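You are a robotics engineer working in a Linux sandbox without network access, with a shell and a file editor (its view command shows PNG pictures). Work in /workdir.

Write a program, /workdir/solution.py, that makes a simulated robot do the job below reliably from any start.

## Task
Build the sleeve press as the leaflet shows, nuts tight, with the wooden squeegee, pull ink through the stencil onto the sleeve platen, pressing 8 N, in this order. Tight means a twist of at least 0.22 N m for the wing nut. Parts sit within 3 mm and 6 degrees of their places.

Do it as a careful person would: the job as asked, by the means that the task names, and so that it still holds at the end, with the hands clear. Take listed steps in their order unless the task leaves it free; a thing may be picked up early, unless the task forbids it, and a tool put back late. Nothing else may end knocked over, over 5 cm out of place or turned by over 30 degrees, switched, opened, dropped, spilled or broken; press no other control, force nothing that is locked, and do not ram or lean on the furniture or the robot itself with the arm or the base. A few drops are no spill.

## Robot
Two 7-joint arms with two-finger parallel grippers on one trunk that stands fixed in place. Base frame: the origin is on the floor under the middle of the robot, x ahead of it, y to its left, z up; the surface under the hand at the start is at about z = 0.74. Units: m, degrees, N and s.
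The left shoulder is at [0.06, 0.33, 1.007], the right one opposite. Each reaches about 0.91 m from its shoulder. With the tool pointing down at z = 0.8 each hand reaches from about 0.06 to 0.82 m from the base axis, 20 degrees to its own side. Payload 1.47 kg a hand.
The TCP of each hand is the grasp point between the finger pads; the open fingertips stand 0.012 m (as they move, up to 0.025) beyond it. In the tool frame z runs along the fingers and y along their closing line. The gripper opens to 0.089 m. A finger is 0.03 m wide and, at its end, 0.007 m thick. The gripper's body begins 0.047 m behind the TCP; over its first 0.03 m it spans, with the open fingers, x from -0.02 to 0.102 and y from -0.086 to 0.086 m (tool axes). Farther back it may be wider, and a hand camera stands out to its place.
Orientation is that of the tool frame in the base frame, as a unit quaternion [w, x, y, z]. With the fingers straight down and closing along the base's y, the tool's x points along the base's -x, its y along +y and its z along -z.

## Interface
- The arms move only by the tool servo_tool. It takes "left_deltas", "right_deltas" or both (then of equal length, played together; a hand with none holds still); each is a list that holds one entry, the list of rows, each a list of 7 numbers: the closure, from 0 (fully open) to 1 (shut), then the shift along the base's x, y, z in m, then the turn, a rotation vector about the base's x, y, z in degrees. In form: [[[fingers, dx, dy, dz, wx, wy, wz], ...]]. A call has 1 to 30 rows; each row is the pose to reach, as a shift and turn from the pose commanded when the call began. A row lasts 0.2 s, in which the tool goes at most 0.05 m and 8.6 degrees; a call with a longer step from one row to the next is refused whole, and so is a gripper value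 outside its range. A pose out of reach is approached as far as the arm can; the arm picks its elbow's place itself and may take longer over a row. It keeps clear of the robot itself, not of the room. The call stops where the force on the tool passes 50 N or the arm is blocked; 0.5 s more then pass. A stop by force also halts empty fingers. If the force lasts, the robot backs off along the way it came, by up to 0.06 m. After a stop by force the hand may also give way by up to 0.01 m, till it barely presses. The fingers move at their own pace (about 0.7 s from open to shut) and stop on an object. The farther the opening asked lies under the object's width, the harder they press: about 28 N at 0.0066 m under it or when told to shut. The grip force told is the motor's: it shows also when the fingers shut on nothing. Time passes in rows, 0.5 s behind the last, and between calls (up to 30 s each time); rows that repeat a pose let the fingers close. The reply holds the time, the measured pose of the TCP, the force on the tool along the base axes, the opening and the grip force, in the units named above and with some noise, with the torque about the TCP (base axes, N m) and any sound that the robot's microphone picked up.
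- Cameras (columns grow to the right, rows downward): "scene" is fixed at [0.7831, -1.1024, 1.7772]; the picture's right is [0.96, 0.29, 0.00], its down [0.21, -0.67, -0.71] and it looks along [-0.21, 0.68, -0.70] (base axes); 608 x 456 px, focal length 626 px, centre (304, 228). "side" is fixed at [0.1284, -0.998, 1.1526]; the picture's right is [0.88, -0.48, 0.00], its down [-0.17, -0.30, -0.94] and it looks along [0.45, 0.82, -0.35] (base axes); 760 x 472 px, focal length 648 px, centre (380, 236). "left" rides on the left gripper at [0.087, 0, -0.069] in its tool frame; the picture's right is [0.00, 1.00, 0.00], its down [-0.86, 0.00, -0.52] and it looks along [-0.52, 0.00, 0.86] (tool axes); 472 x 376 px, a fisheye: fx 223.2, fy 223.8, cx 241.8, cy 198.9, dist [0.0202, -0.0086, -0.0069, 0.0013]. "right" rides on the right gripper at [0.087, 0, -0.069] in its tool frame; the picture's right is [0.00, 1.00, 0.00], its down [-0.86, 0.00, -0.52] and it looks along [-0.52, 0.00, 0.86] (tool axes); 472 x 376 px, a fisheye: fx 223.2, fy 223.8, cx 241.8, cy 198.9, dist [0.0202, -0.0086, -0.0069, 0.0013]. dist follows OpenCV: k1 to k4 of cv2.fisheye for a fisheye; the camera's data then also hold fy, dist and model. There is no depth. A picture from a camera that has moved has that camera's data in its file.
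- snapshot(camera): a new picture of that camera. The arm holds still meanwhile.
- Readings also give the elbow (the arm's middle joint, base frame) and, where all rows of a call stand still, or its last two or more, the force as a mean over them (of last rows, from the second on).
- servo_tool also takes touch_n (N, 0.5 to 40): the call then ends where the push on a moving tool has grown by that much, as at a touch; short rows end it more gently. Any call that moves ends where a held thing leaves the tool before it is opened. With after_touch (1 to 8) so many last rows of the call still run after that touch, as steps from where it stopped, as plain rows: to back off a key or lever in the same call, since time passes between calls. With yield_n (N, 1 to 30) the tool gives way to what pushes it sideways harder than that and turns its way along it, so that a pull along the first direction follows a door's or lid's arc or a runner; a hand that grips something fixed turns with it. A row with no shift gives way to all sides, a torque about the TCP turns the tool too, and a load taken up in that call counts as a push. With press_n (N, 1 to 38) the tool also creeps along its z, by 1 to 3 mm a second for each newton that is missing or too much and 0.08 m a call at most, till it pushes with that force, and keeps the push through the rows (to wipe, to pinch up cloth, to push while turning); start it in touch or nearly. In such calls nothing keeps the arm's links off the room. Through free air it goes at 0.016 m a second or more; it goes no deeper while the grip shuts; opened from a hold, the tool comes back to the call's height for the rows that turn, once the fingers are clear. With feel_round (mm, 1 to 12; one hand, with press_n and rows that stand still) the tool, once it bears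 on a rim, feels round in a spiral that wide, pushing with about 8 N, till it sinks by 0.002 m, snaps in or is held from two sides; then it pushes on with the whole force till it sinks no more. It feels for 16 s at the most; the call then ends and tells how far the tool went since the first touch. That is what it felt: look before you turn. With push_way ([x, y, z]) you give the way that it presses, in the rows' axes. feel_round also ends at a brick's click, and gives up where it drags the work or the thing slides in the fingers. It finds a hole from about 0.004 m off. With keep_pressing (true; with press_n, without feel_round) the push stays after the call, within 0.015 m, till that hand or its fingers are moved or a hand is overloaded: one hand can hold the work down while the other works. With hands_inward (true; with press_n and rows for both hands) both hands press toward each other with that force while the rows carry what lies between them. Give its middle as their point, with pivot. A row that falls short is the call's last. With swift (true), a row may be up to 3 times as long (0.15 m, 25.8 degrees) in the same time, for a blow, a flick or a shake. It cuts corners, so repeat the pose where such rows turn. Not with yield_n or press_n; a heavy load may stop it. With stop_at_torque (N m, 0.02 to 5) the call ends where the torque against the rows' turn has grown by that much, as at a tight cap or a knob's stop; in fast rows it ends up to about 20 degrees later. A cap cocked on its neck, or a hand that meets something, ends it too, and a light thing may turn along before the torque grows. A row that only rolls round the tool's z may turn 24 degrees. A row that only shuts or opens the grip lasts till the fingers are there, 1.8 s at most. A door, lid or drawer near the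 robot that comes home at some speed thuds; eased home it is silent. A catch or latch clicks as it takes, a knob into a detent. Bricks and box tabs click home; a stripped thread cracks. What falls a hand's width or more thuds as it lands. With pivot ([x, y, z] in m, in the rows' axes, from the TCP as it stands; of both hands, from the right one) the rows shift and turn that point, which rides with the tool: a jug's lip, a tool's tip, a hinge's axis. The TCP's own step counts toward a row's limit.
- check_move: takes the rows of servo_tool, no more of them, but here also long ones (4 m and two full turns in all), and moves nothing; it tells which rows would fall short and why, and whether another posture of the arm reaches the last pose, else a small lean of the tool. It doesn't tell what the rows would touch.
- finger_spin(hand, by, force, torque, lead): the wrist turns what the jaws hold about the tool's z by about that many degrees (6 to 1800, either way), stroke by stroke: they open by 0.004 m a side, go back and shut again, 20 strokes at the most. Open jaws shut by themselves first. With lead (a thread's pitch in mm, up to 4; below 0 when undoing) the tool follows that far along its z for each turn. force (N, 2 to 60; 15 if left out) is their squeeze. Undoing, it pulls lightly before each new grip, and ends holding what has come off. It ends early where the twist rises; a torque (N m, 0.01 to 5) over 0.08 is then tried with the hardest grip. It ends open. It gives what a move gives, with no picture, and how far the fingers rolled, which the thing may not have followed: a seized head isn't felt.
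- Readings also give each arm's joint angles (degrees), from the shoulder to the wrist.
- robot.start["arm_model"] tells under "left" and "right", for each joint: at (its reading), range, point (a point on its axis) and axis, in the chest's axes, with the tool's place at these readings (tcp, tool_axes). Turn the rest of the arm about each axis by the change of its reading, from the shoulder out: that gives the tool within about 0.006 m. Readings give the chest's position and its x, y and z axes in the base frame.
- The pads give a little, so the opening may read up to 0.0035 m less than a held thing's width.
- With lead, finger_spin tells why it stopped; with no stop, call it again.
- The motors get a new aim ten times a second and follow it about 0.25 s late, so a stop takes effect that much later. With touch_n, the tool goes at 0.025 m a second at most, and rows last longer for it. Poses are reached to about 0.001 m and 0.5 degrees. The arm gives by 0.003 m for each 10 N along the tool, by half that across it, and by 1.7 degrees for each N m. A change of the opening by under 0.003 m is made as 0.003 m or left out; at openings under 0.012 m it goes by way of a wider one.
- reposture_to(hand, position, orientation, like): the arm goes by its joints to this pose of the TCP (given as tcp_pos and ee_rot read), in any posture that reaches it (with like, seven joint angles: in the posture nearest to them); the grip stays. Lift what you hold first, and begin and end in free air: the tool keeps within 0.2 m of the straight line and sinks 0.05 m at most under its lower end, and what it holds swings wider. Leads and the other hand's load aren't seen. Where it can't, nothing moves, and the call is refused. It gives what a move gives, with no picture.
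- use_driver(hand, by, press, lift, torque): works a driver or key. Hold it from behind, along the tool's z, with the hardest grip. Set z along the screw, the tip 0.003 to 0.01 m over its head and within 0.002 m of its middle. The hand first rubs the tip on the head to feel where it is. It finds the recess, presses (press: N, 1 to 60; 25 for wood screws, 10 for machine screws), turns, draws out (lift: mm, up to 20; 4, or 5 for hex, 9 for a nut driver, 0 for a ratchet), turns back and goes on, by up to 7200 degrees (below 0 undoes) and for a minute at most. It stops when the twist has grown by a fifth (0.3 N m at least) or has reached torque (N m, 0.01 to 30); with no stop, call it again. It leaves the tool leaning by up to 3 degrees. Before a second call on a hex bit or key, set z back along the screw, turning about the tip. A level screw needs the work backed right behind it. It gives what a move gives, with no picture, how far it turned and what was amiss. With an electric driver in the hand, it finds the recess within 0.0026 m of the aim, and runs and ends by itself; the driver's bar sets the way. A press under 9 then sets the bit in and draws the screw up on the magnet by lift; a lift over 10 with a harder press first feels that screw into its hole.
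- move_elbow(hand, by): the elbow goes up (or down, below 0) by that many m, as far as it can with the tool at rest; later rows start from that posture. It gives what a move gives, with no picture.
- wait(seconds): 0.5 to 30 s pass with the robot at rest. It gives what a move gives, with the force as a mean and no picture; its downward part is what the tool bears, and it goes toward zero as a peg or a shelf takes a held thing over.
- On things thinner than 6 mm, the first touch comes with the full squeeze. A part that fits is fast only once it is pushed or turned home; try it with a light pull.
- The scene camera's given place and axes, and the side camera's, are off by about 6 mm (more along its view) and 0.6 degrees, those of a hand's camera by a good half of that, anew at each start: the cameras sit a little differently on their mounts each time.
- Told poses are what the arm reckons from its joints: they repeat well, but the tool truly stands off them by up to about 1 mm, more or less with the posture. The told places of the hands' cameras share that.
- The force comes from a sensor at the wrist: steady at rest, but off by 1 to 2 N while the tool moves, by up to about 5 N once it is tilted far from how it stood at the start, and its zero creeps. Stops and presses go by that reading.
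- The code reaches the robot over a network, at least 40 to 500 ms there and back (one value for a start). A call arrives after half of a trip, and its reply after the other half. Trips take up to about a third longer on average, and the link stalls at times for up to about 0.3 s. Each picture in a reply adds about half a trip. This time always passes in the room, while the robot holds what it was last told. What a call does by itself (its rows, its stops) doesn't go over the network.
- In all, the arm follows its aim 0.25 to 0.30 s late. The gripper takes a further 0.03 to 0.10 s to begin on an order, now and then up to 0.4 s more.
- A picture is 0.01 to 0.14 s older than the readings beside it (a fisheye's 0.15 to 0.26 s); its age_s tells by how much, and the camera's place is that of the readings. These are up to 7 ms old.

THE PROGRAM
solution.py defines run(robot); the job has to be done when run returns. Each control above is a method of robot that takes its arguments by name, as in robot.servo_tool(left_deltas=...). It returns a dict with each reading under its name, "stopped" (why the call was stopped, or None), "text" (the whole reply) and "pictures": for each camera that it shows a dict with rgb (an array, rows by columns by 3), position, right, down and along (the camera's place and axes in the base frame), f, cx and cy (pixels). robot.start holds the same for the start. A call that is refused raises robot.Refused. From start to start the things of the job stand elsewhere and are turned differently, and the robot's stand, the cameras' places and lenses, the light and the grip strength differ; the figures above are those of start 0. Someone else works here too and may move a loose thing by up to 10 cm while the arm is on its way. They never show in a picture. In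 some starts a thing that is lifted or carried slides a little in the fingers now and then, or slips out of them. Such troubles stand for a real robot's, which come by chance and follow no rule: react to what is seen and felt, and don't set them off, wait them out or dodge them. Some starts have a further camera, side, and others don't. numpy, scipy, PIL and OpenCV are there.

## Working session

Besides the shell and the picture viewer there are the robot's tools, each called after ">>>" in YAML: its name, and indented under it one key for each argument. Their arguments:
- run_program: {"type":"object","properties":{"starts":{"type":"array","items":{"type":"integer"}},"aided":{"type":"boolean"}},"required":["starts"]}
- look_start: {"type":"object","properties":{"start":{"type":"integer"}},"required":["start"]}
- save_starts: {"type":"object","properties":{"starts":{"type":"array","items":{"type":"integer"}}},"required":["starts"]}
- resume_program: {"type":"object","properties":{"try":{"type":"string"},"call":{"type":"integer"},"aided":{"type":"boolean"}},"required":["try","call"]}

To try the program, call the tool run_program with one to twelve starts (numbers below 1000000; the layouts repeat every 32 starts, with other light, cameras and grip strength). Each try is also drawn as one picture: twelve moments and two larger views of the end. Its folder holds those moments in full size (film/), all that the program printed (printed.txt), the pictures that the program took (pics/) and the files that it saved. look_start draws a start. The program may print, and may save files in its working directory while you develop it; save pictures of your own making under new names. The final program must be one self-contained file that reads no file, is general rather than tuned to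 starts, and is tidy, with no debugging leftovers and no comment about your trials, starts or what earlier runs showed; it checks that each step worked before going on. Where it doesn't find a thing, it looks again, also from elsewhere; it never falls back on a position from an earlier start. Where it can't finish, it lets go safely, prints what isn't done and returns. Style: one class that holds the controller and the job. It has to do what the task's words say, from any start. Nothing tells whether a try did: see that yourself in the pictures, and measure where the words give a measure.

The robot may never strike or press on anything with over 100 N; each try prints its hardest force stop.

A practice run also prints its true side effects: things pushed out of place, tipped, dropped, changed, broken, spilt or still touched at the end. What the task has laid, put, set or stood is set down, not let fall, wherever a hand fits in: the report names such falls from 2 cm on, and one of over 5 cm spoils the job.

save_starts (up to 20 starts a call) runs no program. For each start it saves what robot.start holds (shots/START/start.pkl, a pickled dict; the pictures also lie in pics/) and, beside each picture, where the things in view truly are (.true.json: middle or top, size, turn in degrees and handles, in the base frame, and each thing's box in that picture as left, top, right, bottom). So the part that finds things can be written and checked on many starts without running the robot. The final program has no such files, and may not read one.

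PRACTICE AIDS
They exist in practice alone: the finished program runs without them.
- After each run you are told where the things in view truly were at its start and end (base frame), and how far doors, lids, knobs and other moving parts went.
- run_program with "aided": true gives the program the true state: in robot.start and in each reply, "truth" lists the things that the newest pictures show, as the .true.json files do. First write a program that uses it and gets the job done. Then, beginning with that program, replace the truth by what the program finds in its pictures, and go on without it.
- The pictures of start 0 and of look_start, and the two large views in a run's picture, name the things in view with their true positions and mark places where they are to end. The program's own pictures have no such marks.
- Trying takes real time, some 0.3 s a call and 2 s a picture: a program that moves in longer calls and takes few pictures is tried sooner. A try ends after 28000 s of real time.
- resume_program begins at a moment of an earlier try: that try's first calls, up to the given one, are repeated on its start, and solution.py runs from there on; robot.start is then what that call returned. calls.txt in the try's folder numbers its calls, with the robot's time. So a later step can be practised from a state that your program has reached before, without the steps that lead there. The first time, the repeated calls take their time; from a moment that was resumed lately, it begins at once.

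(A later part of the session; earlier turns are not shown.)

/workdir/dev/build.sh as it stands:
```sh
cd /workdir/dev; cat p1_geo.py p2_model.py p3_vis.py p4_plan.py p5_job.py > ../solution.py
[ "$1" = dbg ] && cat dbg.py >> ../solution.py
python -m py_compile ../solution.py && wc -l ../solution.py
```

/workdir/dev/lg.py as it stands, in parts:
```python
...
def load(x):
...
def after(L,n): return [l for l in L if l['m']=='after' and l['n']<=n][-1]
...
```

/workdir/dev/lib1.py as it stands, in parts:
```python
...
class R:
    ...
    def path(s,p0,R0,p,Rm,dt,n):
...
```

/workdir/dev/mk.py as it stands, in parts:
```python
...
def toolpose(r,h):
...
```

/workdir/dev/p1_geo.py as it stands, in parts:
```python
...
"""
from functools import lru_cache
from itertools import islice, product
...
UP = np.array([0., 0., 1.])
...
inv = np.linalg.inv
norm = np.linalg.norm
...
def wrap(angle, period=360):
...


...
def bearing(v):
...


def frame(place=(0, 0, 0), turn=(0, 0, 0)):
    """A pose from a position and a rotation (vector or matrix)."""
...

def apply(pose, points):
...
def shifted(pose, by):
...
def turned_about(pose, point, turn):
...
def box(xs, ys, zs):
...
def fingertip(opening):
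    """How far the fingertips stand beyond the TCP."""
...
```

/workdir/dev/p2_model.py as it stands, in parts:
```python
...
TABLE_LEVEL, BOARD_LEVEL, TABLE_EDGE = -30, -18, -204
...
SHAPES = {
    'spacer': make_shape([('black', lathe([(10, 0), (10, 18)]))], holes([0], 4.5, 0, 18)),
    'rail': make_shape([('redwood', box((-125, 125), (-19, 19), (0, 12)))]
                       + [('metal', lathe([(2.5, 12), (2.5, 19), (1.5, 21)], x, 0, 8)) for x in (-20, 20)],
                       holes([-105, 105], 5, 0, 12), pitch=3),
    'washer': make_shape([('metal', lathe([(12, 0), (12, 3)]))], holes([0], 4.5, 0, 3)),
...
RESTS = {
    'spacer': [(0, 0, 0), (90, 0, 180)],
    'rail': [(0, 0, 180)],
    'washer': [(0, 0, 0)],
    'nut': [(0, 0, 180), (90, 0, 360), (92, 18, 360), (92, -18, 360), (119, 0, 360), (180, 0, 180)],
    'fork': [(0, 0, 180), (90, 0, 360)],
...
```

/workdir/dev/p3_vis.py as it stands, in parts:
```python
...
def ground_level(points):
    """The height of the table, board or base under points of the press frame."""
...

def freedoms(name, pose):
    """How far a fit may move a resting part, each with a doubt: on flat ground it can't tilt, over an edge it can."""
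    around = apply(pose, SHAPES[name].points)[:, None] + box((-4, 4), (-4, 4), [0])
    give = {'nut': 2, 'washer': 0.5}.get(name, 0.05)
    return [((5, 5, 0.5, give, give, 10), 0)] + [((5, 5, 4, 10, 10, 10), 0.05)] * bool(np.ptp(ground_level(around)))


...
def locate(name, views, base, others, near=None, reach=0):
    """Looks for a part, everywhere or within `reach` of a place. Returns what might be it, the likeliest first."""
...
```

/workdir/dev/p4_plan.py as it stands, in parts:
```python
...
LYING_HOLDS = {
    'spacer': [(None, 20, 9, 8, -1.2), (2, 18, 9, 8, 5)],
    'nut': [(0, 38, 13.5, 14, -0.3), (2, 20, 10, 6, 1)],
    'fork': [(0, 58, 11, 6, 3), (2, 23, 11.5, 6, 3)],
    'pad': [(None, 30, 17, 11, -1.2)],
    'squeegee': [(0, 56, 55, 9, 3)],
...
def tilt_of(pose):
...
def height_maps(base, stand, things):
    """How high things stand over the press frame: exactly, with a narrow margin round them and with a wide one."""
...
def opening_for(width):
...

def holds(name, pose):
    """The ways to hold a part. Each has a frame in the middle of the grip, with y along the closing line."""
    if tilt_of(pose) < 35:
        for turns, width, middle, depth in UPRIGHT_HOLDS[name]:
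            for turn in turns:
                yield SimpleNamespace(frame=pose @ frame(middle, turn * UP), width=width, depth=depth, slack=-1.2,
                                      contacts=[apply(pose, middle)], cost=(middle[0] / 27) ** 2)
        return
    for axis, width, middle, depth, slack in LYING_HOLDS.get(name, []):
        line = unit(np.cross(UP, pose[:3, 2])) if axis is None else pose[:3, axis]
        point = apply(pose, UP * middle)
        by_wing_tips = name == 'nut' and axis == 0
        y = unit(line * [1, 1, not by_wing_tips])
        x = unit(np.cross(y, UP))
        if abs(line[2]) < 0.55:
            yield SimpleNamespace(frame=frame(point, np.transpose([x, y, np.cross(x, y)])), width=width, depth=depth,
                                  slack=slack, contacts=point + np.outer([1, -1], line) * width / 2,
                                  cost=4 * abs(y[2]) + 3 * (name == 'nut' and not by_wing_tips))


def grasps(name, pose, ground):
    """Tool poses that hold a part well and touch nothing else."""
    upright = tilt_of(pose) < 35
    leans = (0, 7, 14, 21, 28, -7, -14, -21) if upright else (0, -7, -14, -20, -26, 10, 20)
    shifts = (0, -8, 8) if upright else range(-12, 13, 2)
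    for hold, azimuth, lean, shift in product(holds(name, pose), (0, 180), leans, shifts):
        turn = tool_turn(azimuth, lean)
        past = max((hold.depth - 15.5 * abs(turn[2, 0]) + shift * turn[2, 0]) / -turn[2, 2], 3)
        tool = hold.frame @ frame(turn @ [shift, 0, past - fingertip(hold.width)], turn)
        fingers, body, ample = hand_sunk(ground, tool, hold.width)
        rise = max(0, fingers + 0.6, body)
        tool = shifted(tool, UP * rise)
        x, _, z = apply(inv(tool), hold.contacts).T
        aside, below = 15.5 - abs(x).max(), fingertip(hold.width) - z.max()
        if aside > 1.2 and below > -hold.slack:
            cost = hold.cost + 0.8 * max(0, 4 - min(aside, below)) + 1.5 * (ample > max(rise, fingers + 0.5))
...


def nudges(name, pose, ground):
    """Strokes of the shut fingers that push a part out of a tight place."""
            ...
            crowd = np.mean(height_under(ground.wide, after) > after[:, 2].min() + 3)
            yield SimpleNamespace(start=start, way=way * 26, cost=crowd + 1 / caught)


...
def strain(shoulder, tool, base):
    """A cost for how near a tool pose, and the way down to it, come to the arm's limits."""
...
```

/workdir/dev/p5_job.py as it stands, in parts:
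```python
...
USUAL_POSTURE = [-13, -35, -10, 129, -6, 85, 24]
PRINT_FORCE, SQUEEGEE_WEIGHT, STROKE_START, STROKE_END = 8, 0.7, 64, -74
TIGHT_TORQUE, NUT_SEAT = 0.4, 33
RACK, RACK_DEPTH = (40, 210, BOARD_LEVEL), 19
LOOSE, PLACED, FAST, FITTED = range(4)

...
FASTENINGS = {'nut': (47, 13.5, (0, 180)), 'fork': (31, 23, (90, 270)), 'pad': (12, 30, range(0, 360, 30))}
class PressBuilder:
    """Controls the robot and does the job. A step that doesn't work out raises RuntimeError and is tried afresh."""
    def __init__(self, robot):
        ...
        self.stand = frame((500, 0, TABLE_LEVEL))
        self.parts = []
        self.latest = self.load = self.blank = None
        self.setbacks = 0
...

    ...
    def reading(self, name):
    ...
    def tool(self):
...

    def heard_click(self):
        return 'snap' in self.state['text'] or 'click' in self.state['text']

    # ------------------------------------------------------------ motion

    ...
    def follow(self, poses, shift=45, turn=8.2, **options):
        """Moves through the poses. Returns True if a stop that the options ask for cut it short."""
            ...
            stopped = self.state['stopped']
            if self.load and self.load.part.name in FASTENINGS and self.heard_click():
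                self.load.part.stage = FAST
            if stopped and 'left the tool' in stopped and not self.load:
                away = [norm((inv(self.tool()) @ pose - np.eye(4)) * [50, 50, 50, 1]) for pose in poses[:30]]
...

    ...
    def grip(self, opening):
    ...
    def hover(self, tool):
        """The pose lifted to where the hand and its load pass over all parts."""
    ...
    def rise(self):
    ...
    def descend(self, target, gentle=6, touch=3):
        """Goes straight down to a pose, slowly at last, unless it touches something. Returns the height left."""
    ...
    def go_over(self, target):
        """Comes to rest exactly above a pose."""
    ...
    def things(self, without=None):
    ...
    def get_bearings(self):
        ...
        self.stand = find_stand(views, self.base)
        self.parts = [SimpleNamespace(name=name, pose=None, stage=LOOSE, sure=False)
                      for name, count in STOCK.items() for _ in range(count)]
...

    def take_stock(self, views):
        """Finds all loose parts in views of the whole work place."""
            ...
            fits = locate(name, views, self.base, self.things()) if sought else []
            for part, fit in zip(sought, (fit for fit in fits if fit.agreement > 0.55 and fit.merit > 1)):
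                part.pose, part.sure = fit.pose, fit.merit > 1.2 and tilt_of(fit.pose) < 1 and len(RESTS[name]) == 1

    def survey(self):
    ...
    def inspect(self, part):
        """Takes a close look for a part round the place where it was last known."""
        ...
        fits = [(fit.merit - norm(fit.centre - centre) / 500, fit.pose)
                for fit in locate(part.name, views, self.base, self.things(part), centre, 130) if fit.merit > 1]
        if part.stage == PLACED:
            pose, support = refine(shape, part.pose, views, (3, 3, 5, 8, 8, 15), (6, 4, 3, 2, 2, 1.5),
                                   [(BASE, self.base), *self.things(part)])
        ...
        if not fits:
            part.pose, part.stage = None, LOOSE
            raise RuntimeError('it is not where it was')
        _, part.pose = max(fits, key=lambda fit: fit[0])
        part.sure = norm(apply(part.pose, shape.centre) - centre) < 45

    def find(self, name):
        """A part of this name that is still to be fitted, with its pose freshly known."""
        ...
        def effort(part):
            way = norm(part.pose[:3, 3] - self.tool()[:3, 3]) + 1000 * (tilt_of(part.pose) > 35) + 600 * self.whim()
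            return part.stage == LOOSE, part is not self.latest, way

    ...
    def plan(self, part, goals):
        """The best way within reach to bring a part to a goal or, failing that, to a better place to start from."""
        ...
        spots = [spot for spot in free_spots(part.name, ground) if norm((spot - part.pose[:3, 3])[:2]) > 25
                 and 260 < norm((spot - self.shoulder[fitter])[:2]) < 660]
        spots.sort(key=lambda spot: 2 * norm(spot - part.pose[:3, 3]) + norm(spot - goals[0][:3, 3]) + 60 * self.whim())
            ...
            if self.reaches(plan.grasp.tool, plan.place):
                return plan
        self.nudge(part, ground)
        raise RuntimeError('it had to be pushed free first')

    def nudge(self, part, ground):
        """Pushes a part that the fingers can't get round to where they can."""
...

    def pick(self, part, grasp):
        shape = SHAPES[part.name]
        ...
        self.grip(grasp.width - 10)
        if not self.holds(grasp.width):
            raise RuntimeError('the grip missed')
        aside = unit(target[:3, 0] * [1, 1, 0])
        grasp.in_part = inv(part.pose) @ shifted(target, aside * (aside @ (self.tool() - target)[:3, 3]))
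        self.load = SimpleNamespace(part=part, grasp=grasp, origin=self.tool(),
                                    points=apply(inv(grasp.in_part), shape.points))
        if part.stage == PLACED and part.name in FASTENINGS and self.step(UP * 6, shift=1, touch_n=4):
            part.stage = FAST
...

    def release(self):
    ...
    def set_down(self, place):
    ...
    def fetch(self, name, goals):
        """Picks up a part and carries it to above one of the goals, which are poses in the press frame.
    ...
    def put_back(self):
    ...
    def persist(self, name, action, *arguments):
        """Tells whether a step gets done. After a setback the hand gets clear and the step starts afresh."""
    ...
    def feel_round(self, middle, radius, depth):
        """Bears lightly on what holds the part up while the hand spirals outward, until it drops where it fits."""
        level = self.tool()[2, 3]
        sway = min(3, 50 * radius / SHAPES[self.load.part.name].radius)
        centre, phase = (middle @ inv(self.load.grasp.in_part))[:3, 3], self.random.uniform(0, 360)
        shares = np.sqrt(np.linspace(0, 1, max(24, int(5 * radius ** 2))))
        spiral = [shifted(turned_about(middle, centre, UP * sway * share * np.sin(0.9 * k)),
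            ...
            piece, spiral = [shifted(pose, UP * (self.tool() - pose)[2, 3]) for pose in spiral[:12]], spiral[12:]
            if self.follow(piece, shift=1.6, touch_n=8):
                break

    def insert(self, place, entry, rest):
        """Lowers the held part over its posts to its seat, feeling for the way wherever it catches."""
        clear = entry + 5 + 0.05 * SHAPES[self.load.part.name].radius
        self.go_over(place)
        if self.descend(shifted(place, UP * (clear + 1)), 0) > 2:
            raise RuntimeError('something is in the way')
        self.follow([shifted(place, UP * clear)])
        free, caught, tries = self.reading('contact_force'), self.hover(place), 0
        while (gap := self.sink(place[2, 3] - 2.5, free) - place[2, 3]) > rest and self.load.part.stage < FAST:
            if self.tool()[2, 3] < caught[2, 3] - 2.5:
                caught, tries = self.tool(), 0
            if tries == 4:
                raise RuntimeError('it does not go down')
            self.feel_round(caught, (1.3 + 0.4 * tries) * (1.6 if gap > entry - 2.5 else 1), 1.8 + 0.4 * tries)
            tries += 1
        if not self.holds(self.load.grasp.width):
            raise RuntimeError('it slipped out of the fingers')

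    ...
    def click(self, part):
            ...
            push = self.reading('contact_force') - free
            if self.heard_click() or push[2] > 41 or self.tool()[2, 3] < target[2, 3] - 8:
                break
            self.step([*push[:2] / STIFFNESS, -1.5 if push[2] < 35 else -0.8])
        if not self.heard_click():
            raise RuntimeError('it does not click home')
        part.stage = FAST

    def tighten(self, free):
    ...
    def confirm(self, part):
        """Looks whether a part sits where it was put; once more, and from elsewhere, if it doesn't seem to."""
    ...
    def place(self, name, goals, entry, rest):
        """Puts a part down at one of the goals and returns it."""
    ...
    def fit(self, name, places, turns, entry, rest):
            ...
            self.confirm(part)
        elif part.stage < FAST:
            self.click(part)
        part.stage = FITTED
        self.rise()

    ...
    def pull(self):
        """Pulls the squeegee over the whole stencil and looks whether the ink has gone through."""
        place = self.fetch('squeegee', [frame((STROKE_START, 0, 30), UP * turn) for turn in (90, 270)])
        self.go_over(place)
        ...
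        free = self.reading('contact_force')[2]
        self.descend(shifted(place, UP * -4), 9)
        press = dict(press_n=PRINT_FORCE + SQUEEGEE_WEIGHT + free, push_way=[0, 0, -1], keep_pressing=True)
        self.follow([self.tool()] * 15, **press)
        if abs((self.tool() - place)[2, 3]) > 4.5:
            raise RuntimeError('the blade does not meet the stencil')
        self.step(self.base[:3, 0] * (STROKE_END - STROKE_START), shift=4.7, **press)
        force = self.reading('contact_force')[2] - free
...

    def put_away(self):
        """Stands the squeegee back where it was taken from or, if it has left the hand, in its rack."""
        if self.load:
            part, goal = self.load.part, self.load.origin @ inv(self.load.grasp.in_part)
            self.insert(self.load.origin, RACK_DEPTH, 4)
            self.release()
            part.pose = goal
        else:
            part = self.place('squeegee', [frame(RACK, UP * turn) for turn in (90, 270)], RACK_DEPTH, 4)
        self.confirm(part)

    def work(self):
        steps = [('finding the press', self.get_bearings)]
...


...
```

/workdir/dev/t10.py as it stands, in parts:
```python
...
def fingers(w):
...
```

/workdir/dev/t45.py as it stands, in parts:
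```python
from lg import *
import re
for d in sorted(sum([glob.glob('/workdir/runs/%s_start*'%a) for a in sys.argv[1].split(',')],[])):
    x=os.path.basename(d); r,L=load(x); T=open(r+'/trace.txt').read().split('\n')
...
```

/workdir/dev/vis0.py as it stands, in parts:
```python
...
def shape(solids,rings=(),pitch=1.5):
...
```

```bash
cd /workdir/dev; cp p5_job.py bak_p5_028.txt; cp p4_plan.py bak_p4_028.txt; cp p3_vis.py bak_p3_028.txt
python - <<'EOF'
import re
def sub(f,a,b,n=1):
    s=open(f).read(); assert s.count(a)==n,(f,a,s.count(a)); open(f,'w').write(s.replace(a,b))
f='p3_vis.py'
sub(f,'''def freedoms(name, pose):
    """How far a fit may move a resting part, each with a doubt: on flat ground it can't tilt, over an edge it can."""
    around = apply(pose, SHAPES[name].points)[:, None] + box((-4, 4), (-4, 4), [0])
    give = {'nut': 2, 'washer': 0.5}.get(name, 0.05)
    return [((5, 5, 0.5, give, give, 10), 0)] + [((5, 5, 4, 10, 10, 10), 0.05)] * bool(np.ptp(ground_level(around)))
''','''def at_edge(name, pose):
    """Whether a part at a pose in the press frame lies at an edge of the board or the base."""
    return bool(np.ptp(ground_level(apply(pose, SHAPES[name].points)[:, None] + box((-4, 4), (-4, 4), [0]))))


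def freedoms(name, pose):
    """How far a fit may move a resting part, each with a doubt: on flat ground it can't tilt, over an edge it can."""
    give = {'nut': 2, 'washer': 0.5}.get(name, 0.05)
    return [((5, 5, 0.5, give, give, 10), 0)] + [((5, 5, 4, 10, 10, 10), 0.05)] * at_edge(name, pose)
''')
f='p4_plan.py'
sub(f,"""    'nut': [(0, 38, 13.5, 14, -0.3), (2, 20, 10, 6, 1)],""","""    'nut': [(0, 38, 13.5, 14, -0.6), (2, 10, 5, 0, 4.5)],""")
sub(f,"""    'pad': [(None, 30, 17, 11, -1.2)],""","""    'pad': [(None, 30, 17, 11, -1.2), (2, 43, 21.5, 10, -4)],""")
sub(f,'''def holds(name, pose):
    """The ways to hold a part.''','''def holds(name, pose, base):
    """The ways to hold a part.''')
sub(f,'''                                  cost=4 * abs(y[2]) + 3 * (name == 'nut' and not by_wing_tips))''',
'''                                  cost=4 * abs(y[2]) + 14 * (by_wing_tips and at_edge(name, inv(base) @ pose)))


def jutting(name, pose, tool, width):
    """How far the fingers would have to rise to clear what juts out of a part beyond the width that they grip."""
    x, y, z = apply(inv(tool) @ pose, SHAPES[name].edge).T
    return np.max(fingertip(width) - z[(abs(x) < 17) & (abs(y) > width / 2 + 2)], initial=-np.inf)''')
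sub(f,"product(holds(name, pose), (0, 180)","product(holds(name, pose, ground.base), (0, 180)")
sub(f,"""        rise = max(0, fingers + 0.6, body)
""","""        rise = max(0, fingers + 0.6, body, 0 if upright else jutting(name, pose, tool, hold.width) + 0.8)
""")
sub(f,"if aside > 1.2 and below > -hold.slack:","if aside > 2.5 and below > -hold.slack:")
sub(f,"""            yield SimpleNamespace(start=start, way=way * 26, cost=crowd + 1 / caught)""",
"""            freed = any(grasps(name, shifted(pose, 22 * way), ground))
            yield SimpleNamespace(start=start, way=way * 26, cost=crowd + 1 / caught - freed)""")
f='p5_job.py'
sub(f,'''    def heard_click(self):
        return 'snap' in self.state['text'] or 'click' in self.state['text']

''','')
sub(f,'''            if self.load and self.load.part.name in FASTENINGS and self.heard_click():
                self.load.part.stage = FAST
''','''            if self.latest and self.latest.name in FASTENINGS and re.search('snap|click', self.state['text']):
                self.latest.stage = FAST
''')
sub(f,'''            if self.heard_click() or push[2] > 41''','''            if part.stage == FAST or push[2] > 41''')
sub(f,'''        if not self.heard_click():
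            raise RuntimeError('it does not click home')
        part.stage = FAST
''','''        if part.stage < FAST:
            raise RuntimeError('it does not click home')
''')
sub(f,'''        self.parts = []
''','''        self.parts, self.sought_in_vain = [], []
''')
sub(f,"stage=LOOSE, sure=False)","stage=LOOSE, sure=False, stuck=0, home=None)")
sub(f,'''            for part, fit in zip(sought, (fit for fit in fits if fit.agreement > 0.55 and fit.merit > 1)):
                part.pose, part.sure = fit.pose, fit.merit > 1.2 and tilt_of(fit.pose) < 1 and len(RESTS[name]) == 1
''','''            fits.sort(key=lambda fit: 0.2 * self.misses_at(fit.centre) - fit.merit)
            for part, fit in zip(sought, (fit for fit in fits if fit.agreement > 0.4 and fit.merit > 0.9)):
                part.pose, part.sure = fit.pose, fit.merit > 1.3 and tilt_of(fit.pose) < 1 and len(RESTS[name]) == 1
''')
sub(f,'''    def take_stock(self, views):''','''    def misses_at(self, place):
        """How often a close look has failed to show a part at about this place."""
        return sum(norm((place - other)[:2]) < 45 for other in self.sought_in_vain)

    def take_stock(self, views):''')
sub(f,'''                for fit in locate(part.name, views, self.base, self.things(part), centre, 130) if fit.merit > 1]
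''','''                for fit in locate(part.name, views, self.base, self.things(part), centre, 130)
                if fit.merit > 1 or fit.merit > 0.8 and norm(fit.centre - centre) < 15]
''')
sub(f,'''            part.pose, part.stage = None, LOOSE
''','''            part.pose, part.stage = None, LOOSE
            self.sought_in_vain.append(centre)
''')
sub(f,"return part.stage == LOOSE, part is not self.latest, way","return part.stage == LOOSE, part.stuck, part is not self.latest, way")
sub(f,"                 and 260 < norm((spot - self.shoulder[fitter])[:2]) < 660]","                 and 260 < norm((spot - self.shoulder[fitter])[:2]) < 660 and not self.misses_at(spot)]")
sub(f,'''                return plan
        self.nudge(part, ground)
        raise RuntimeError('it had to be pushed free first')
''','''                part.stuck = 0
                return plan
        part.stuck += 1
        if part.stuck > 1:
            self.nudge(part, ground)
        raise RuntimeError('there is no room for the fingers')
''')
sub(f,'''        if not self.holds(grasp.width):
            raise RuntimeError('the grip missed')
''','''        if not self.holds(grasp.width):
            self.grip(opening_for(grasp.width))
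            raise RuntimeError('the grip missed')
        part.home = part.pose if part.home is None else part.home
''')
sub(f,'''        self.load = SimpleNamespace(part=part, grasp=grasp, origin=self.tool(),
                                    points=apply(inv(grasp.in_part), shape.points))
''','''        self.take_up(part, grasp, self.tool())
''')
sub(f,'''    def pick(self, part, grasp):''','''    def take_up(self, part, grasp, origin):
        """Notes the hand's load and the tool pose that puts it back."""
        self.load = SimpleNamespace(part=part, grasp=grasp, origin=origin,
                                    points=apply(inv(grasp.in_part), SHAPES[part.name].points))

    def pick(self, part, grasp):''')
sub(f,'''        """Bears lightly on what holds the part up while the hand spirals outward, until it drops where it fits."""
''','''        """Bears lightly on what holds the part up while the hand spirals outward, until it drops where it fits.

        Tells whether it found the part held from the side.
        """
''')
sub(f,'''            if self.follow(piece, shift=1.6, touch_n=8):
                break
''','''            if self.follow(piece, shift=1.6, touch_n=8):
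                return True
        return False
''')
sub(f,'''        """Lowers the held part over its posts to its seat, feeling for the way wherever it catches."""
''','''        """Lowers the held part over its posts to its seat, feeling for the way wherever it catches.

        A part that stops a little short but is held from the side is seated, too: it has slid in the fingers.
        """
''')
sub(f,'''        free, caught, tries = self.reading('contact_force'), self.hover(place), 0
''','''        free, caught, tries = self.reading('contact_force'), self.hover(place), []
''')
sub(f,'''                caught, tries = self.tool(), 0
            if tries == 4:
                raise RuntimeError('it does not go down')
            self.feel_round(caught, (1.3 + 0.4 * tries) * (1.6 if gap > entry - 2.5 else 1), 1.8 + 0.4 * tries)
            tries += 1
''','''                caught, tries = self.tool(), []
            if sum(tries) > 1 and gap < rest + 3.5:
                break
            if len(tries) == 4:
                raise RuntimeError('it does not go down')
            more = 0.4 * len(tries)
            tries.append(self.feel_round(caught, (1.3 + more) * (1.6 if gap > entry - 2.5 else 1), 1.8 + more))
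''')
sub(f,"frame((STROKE_START, 0, 30), UP * turn)","frame((STROKE_START, 0, STENCIL_LEVEL), UP * turn)")
sub(f,'''        self.descend(shifted(place, UP * -4), 9)
''','''        self.descend(shifted(place, UP * -5), 26)
''')
sub(f,'''        if abs((self.tool() - place)[2, 3]) > 4.5:
            raise RuntimeError('the blade does not meet the stencil')
''','''        slid, grasp = (self.tool() - place)[2, 3], self.load.grasp
        if not -6 < slid < 22:
            raise RuntimeError('the blade does not meet the stencil')
        grasp.in_part = shifted(grasp.in_part, UP * slid)
        self.take_up(self.load.part, grasp, shifted(self.load.origin, UP * slid))
''')
s=open(f).read(); a=s.index('    def put_away(self):'); b=s.index('    def work(self):')
s=s[:a]+'''    def put_away(self):
        """Stands the squeegee back where it was first taken from."""
        if self.load:
            self.insert(self.load.origin, RACK_DEPTH, 4)
            self.release()
        part = self.find('squeegee')
        offset = inv(part.home) @ part.pose
        if norm(offset[:3, 3]) > 15 or tilt_of(offset) > 10 or abs(wrap(bearing(offset[:3, 0]), 180)) > 15:
            goals = [inv(self.base) @ part.home @ frame(turn=UP * turn) for turn in (0, 180)]
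            self.confirm(self.place('squeegee', goals, RACK_DEPTH, 4))

'''+s[b:]
open(f,'w').write(s)
sub(f,"PRINT_FORCE, SQUEEGEE_WEIGHT, STROKE_START, STROKE_END = 8, 0.7, 64, -74\n","PRINT_FORCE, SQUEEGEE_WEIGHT = 8, 0.7\nSTROKE_START, STROKE_END, STENCIL_LEVEL = 64, -74, 32.5\n")
sub(f,"TIGHT_TORQUE, NUT_SEAT = 0.4, 33\nRACK, RACK_DEPTH = (40, 210, BOARD_LEVEL), 19\n","TIGHT_TORQUE, NUT_SEAT, RACK_DEPTH = 0.4, 33, 19\n")
sub('p1_geo.py','from functools import','import re\nfrom functools import')
EOF
grep -h "pull" -A12 ../runs/028_start343/trace.txt | tail -3 | cut -c1-120; python - <<'EOF'
import sys; sys.path.insert(0,'/workdir/dev')
from lg import *
for s in (343,347,342,337):
    r,L=load('028_start%d'%s)
    for l in L:
        if l['m']=='servo_tool' and 'press_n' in l['k']:
            h=[k for k in l['k'] if k.endswith('deltas')][0][:-7]; a=after(L,l['n']); P=inv(a['base'])@toolpose(l['r'],h)@inv(a['load'][1]); print(s,l['n'],P[:3,3].round(1),l['r'][h+'_contact_force'],'%.1f'%l['k']['press_n'])
EOF
```

```text
1495.7 #888    = descend <-130.8 446.8 47.5|0> -> -0.3 F [-1.5 -0.2 -0.3] M0.00 w30.9 <-130.7 446.6 47.2|0>
1497.1 #889    = grip 12 -> None F [-1.3 -0.2 -0.1] M0.01 w21.9 <-130.6 446.6 47.3|0>
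1504.0 #894    refine <genexpr> moved [ 0.6 -0.3 -0. ] turn [-0.   0.   0.1] sup 0.83 vs press base [ 0.4  0.  -0. ] t0
343 901 [64.4 -0.8 32.6] [-2.5, -0.3, 7.4] 7.5
343 902 [-70.4  -0.4  32.6] [1.4, 0.6, 7.2] 7.5
347 853 [65.1 -0.7 32.8] [-1.5, 2.2, 7.1] 7.7
347 854 [-71.   -1.4  32.7] [1.5, 0.8, 6.2] 7.7
342 917 [65.  -1.4 33.2] [-1.6, 0.3, 6.3] 7.5
342 918 [-69.9  -0.9  33.6] [1.9, -0.2, 6.3] 7.5
337 974 [64.   0.2 33. ] [-1.7, 0.1, 6.3] 7.2
337 975 [-71.5   0.3  33.4] [1.6, 0.4, 6.0] 7.2
```

```bash
cd /workdir/dev; python - <<'EOF'
f='p5_job.py'; s=open(f).read()
a="""            self.release()
        part = self.find('squeegee')"""
assert a in s
open(f,'w').write(s.replace(a,"""            self.release()
            self.rise()
        part = self.find('squeegee')"""))
EOF
cat > t46.py <<'EOF'
from lg import *
import time
SH={'left':np.array([60.,330,1007]),'right':np.array([60.,-330,1007])}
name=sys.argv[2]
for d in sorted(sum([glob.glob('/workdir/runs/%s_start*'%a) for a in sys.argv[1].split(',')],[])):
    r,L=load(os.path.basename(d)); seen=[]
    for a in L:
        if a['m']=='after' and a['k']=='find':
            for p in a['parts']:
                if p['name']==name and p['pose'] is not None and p['stage']==0 and tilt_of(p['pose'])>35 and (p.get('sure')):
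                    B=a['base']; P=inv(B)@p['pose']; c=apply(P,SHAPES[name].centre)
                    if any(norm(c-s)<8 for s in seen): continue
                    seen.append(c)
                    g=height_maps(B,frame((310,0,-30)),[(SHAPES[q['name']],q['pose']) for q in a['parts'] if q is not p and q['pose'] is not None])
                    G=[x for x in grasps(name,p['pose'],g) if min(strain(SH[h],x.tool,B) for h in SH)<np.inf]; o=''
                    for w in sorted({x.width for x in G}):
                        b=min([x for x in G if x.width==w],key=lambda x:x.cost); T=inv(p['pose'])@b.tool; tip=apply(T,UP*fingertip(w))
                        o+=' | w%d n%d c%.1f l%d g%d tip%s'%(w,sum(x.width==w for x in G),b.cost,b.lean,b.grounded,tip.round(1))
                    if at_edge(name,P) or not G or len({x.width for x in G})<2 or name!='nut' and 30 not in {x.width for x in G}:
                        if not G: t0=time.time(); N=sorted(nudges(name,p['pose'],g),key=lambda s:s.cost); o='NONE nudges %s %.0fs'%([(round(bearing(s.way)),round(s.cost,1)) for s in N[:4]],time.time()-t0)
                        print(d[-8:],a['n'],c.round().astype(int),'t%.0f r%.0f'%(tilt_of(P),np.degrees(np.arcsin(P[2,0]))),o)
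EOF
python t46.py 028 nut; python t46.py 028 pad
```

```text
start321 242 [-170 -167  -20] t78 r25  | w10 n27 c6.1 l0 g1 tip[-7.9  6.7  6.2]
start321 351 [-169 -176  -20] t76 r28  | w10 n33 c6.0 l0 g1 tip[-9.4  7.8  6.3]
start321 392 [-115 -434  -10] t90 r-19  | w10 n67 c0.8 l-26 g0 tip[10.6  6.4  5. ] | w38 n30 c16.2 l0 g1 tip[ 2.4 -7.  25.5]
start322 230 [-162 -222   -9] t90 r-22  | w10 n57 c0.8 l-20 g0 tip[10.9  5.8  5. ] | w38 n26 c16.6 l0 g1 tip[ 3.  -7.3 25.5]
start322 247 [-181 -225  -22] t93 r18  | w10 n42 c2.5 l-26 g0 tip[-10.7   6.2   5. ] | w38 n6 c17.7 l0 g1 tip[-2.2 -7.5  1.9]
start322 384 [ -13 -429  -10] t91 r-18  | w10 n71 c0.8 l-26 g0 tip[10.7  6.2  5. ] | w38 n32 c16.0 l0 g1 tip[ 2.3 -7.1  3.6]
start324 513 [ -33 -461  -21] t83 r23  | w10 n52 c6.2 l-26 g0 tip[12.   2.   5.6]
start324 525 [ -28 -483  -22] t89 r18  | w10 n69 c0.9 l20 g0 tip[-11.3   5.1   5. ]
start328 283 [  -2 -127    7] t112 r4  | w10 n90 c3.4 l-20 g1 tip[-12.    3.7   4.4] | w38 n96 c14.0 l0 g1 tip[-0.4 -1.2 24.8]
start335 272 [  96 -431  -10] t88 r-16  | w10 n71 c2.4 l-20 g1 tip[11.5  4.7  5. ] | w38 n60 c15.2 l0 g1 tip[ 2.2 -7.1  3.3]
start337 380 [-170 -434  -21] t81 r27  | w10 n20 c6.3 l0 g1 tip[-7.6  7.2  6. ]
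start337 392 [-181 -441  -23] t115 r1  | w10 n42 c7.6 l10 g1 tip[-12.3   3.8   2.9]
start337 404 [-185 -421  -23] t117 r2  | w10 n58 c7.6 l-7 g0 tip[-11.5   2.2   1.9]
start341 392 [-160 -425  -11] t116 r0  | w10 n92 c4.0 l-26 g1 tip[12.1  4.6  4. ] | w38 n116 c14.0 l0 g1 tip[-0.  -8.9  6.7]
start343 273 [ -44 -443  -10] t90 r-17  | w10 n71 c0.8 l20 g0 tip[11.4  4.9  5. ] | w38 n67 c15.8 l0 g1 tip[ 2.2 -7.  15.5]
start343 410 [-122 -457  -21] t81 r-26  | w10 n48 c6.8 l10 g1 tip[10.2  4.9  5.8]
start347 393 [   4 -439  -10] t89 r19  | w10 n67 c0.9 l-26 g0 tip[-10.6   6.4   5. ] | w38 n32 c16.1 l0 g1 tip[-2.5 -7.   1.4]
start349 385 [-146 -459  -20] t85 r20  | w10 n63 c5.3 l0 g1 tip[-8.7  5.5  5.5]
start324 848 [-150  278   -3] t90 r-0  | w30 n158 c0.0 l0 g0 tip[  0. -11.   7.] | w43 n98 c0.0 l0 g0 tip[  8.  -10.   21.5]
start324 921 [-166  358   -3] t90 r-0  | w30 n182 c0.0 l0 g0 tip[ -0. -11.   7.] | w43 n124 c0.0 l0 g0 tip[ 10.  -10.   21.5]
start328 819 [-163  274   -3] t90 r0  | w30 n182 c0.0 l0 g0 tip[  0. -11.   7.] | w43 n144 c0.0 l0 g0 tip[ 10.  -10.   21.5]
start328 849 [-149  280   -3] t90 r0  | w30 n182 c0.0 l0 g0 tip[ -0. -11.   7.] | w43 n144 c0.0 l0 g0 tip[ 10.  -10.   21.5]
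start328 926 [-90 384  -3] t90 r-0  | w30 n63 c0.4 l0 g0 tip[ -0. -11.   5.]
start341 647 [-76 188  -3] t90 r0  | w43 n11 c1.5 l0 g0 tip[ 10.  -10.   21.5]
start341 659 [-57 176  -3] t90 r0 NONE nudges [] 0s
start342 776 [-143  388   -3] t90 r0  | w30 n182 c0.0 l0 g0 tip[ -0. -11.   7.] | w43 n144 c0.0 l0 g0 tip[ 10.  -10.   21.5]
start343 729 [-160  288   -3] t90 r0  | w30 n182 c0.0 l0 g0 tip[ -0. -11.   7.] | w43 n138 c0.0 l0 g0 tip[ 10.  -10.   21.5]
start347 746 [-105  431   -3] t90 r0  | w30 n182 c0.0 l0 g0 tip[ -0. -11.   7.] | w43 n142 c0.0 l0 g0 tip[ 10.  -10.   21.5]
start348 756 [-158  189   -3] t90 r-0  | w30 n182 c0.0 l0 g0 tip[  0. -11.   7.] | w43 n144 c0.0 l0 g0 tip[ 10.  -10.   21.5]
start349 715 [-12 216  -3] t90 r-0  | w30 n98 c0.0 l0 g0 tip[  0. -11.  19.]
```

```bash
cd /workdir/dev; cat > variant.py <<'EOF'
ATTEMPTS = 7; _CAP = 1300
def _try(self, name, goals):
    place = self.fetch(name, goals); part = self.load.part
    spot = frame((20 + 50 * sum(p.stage == FITTED for p in self.parts) - 100, 95, 0)) if name == 'nut' else None
    if name == 'nut':
        self.put_back(); self.release(); self.rise()
    else:
        self.put_back(); self.release(); self.rise()
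    part.stage = FITTED
def _pad(self):
    keep = LYING_HOLDS['pad']; LYING_HOLDS['pad'] = keep[1:]
    try:
        part = self.find('pad'); plan = self.plan(part, [self.base @ frame((-110, 55, 0))])
        self.pick(part, plan.grasp); self.set_down(plan.place); self.inspect(part)
    finally: LYING_HOLDS['pad'] = keep
def _drop(self):
    place = self.fetch('squeegee', [frame((-40, 60, 0), UP * t) for t in (90, 270)])
    self.go_over(place); self.follow([turned_about(shifted(place, UP * 15), place[:3, 3], place[:3, 0] * 15)])
    self.release(); self.rise()
def _work(self):
    steps = [('bearings', self.get_bearings)] + [('nut', _try, self, 'nut', [frame((105, y, 40), UP * t) for y in (-105, 105) for t in range(0, 360, 30)])] * 2
    if _START % 2: steps += [('pad', _pad, self)]
    if _START % 32 in (2, 4, 14, 21): steps += [('drop', _drop, self), ('away', self.put_away)]
    print([self.persist(*s) for s in steps])
PressBuilder.work = _work
EOF
bash build.sh dbg; cat mock.py | head -30
```

```text
1761 ../solution.py
from mk import *
import pickle
class R:
    class Refused(Exception): pass
    def __init__(s):
        s.start=pickle.load(open('/workdir/shots/0/start.pkl','rb')); s.T=toolpose(s.start,'right'); s.floor=-1e9; s.n=0; s.w=.088; s.mz=0; s.fz=0; s.hook=None; s.t=0
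    def servo_tool(s,right_deltas,**k):
        rows=np.array(right_deltas[0]); s.n+=1; assert 1<=len(rows)<=30
        d=np.diff(np.vstack([np.zeros(7),rows]),axis=0); assert norm(d[:,1:4],axis=1).max()<=.05
        s.t+=.5+.2*len(rows)
        T=frame(s.T[:3,3]+rows[-1,1:4]*1e3,rot(rows[-1,4:])@s.T[:3,:3]); stop=None
        if T[2,3]<s.floor: T[2,3]=s.floor; stop='asked' if 'touch_n' in k else None
        s.T=T; s.w=max((1-rows[-1,0])*.0888,getattr(s,'held',0))
        if s.hook: stop=s.hook(s,rows,k) or stop
        q=np.roll(Rotation.from_matrix(T[:3,:3]).as_quat(),1)
        return {'stopped':stop,'text':'','right_tcp_pos':T[:3,3]/1e3,'right_ee_rot':q,'right_width':s.w,'right_contact_force':[0,0,s.fz],'right_moment':[0,0,s.mz],'right_joint angles':[0]*6+[-winding(np.array([60,-330,1007]),T)]}
r=R(); j=PressBuilder(r); j.follow([frame((500,-200,900),tool_turn(0))])
part=SimpleNamespace(name='rail',pose=None,stage=0); g=SimpleNamespace(in_part=frame((0,0,27),DOWN),width=38)
j.load=SimpleNamespace(part=part,grasp=g,points=apply(inv(g.in_part),SHAPES['rail'].points),origin=j.tool()); r.held=.038; j.opening['right']=28
place=j.base@frame((105,0,18),UP*90)@g.in_part; r.floor=place[2,3]+26
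def hook(s,rows,k):
    if k.get('touch_n')==8: s.floor-=np.random.choice([0,13,13])
r.hook=hook; j.insert(place,26,3); print('insert ok',r.n,r.t)
part.name='nut'; part.pose=j.base@frame((105,-105,40)); j.load=None; r.held=0; r.floor=-1e9; r.hook=None; j.follow([frame(part.pose[:3,3]+UP*36.5,tool_turn(30))]); r.floor=770+50+25.2; r.t=0
def hook(s,rows,k):
    if 'stop_at_torque' in k:
        s.floor+=rows[-1,6]/360*1.25 if rows[-1,6]<0 else -.625
        if s.floor<770+43+25.2: s.mz=.2; return 'asked'
    elif s.mz: s.mz+=.05
r.hook=hook; j.screw_down(part); print('screw ok',r.n,r.t,part.stage)
```

```bash
cd /workdir/dev; python mock.py
```

```text
insert ok 11 33.9
wing nut tightened with 0.45 N m
screw ok 92 122.4 2
stroke pulled with 8.7 N; 40% of the print showsTraceback (most recent call last):
  File "/workdir/dev/mock.py", line 36, in <module>
    j.look_at_stencil=lambda:np.random.rand(50,3)+1; inked_share=lambda a,b:1; j.pull(); print('pull ok'); j.confirm=lambda p:0; j.put_away(); print('away')
                                                                               ~~~~~~^^
  File "<string>", line 1664, in pull
RuntimeError: the print is not whole
```

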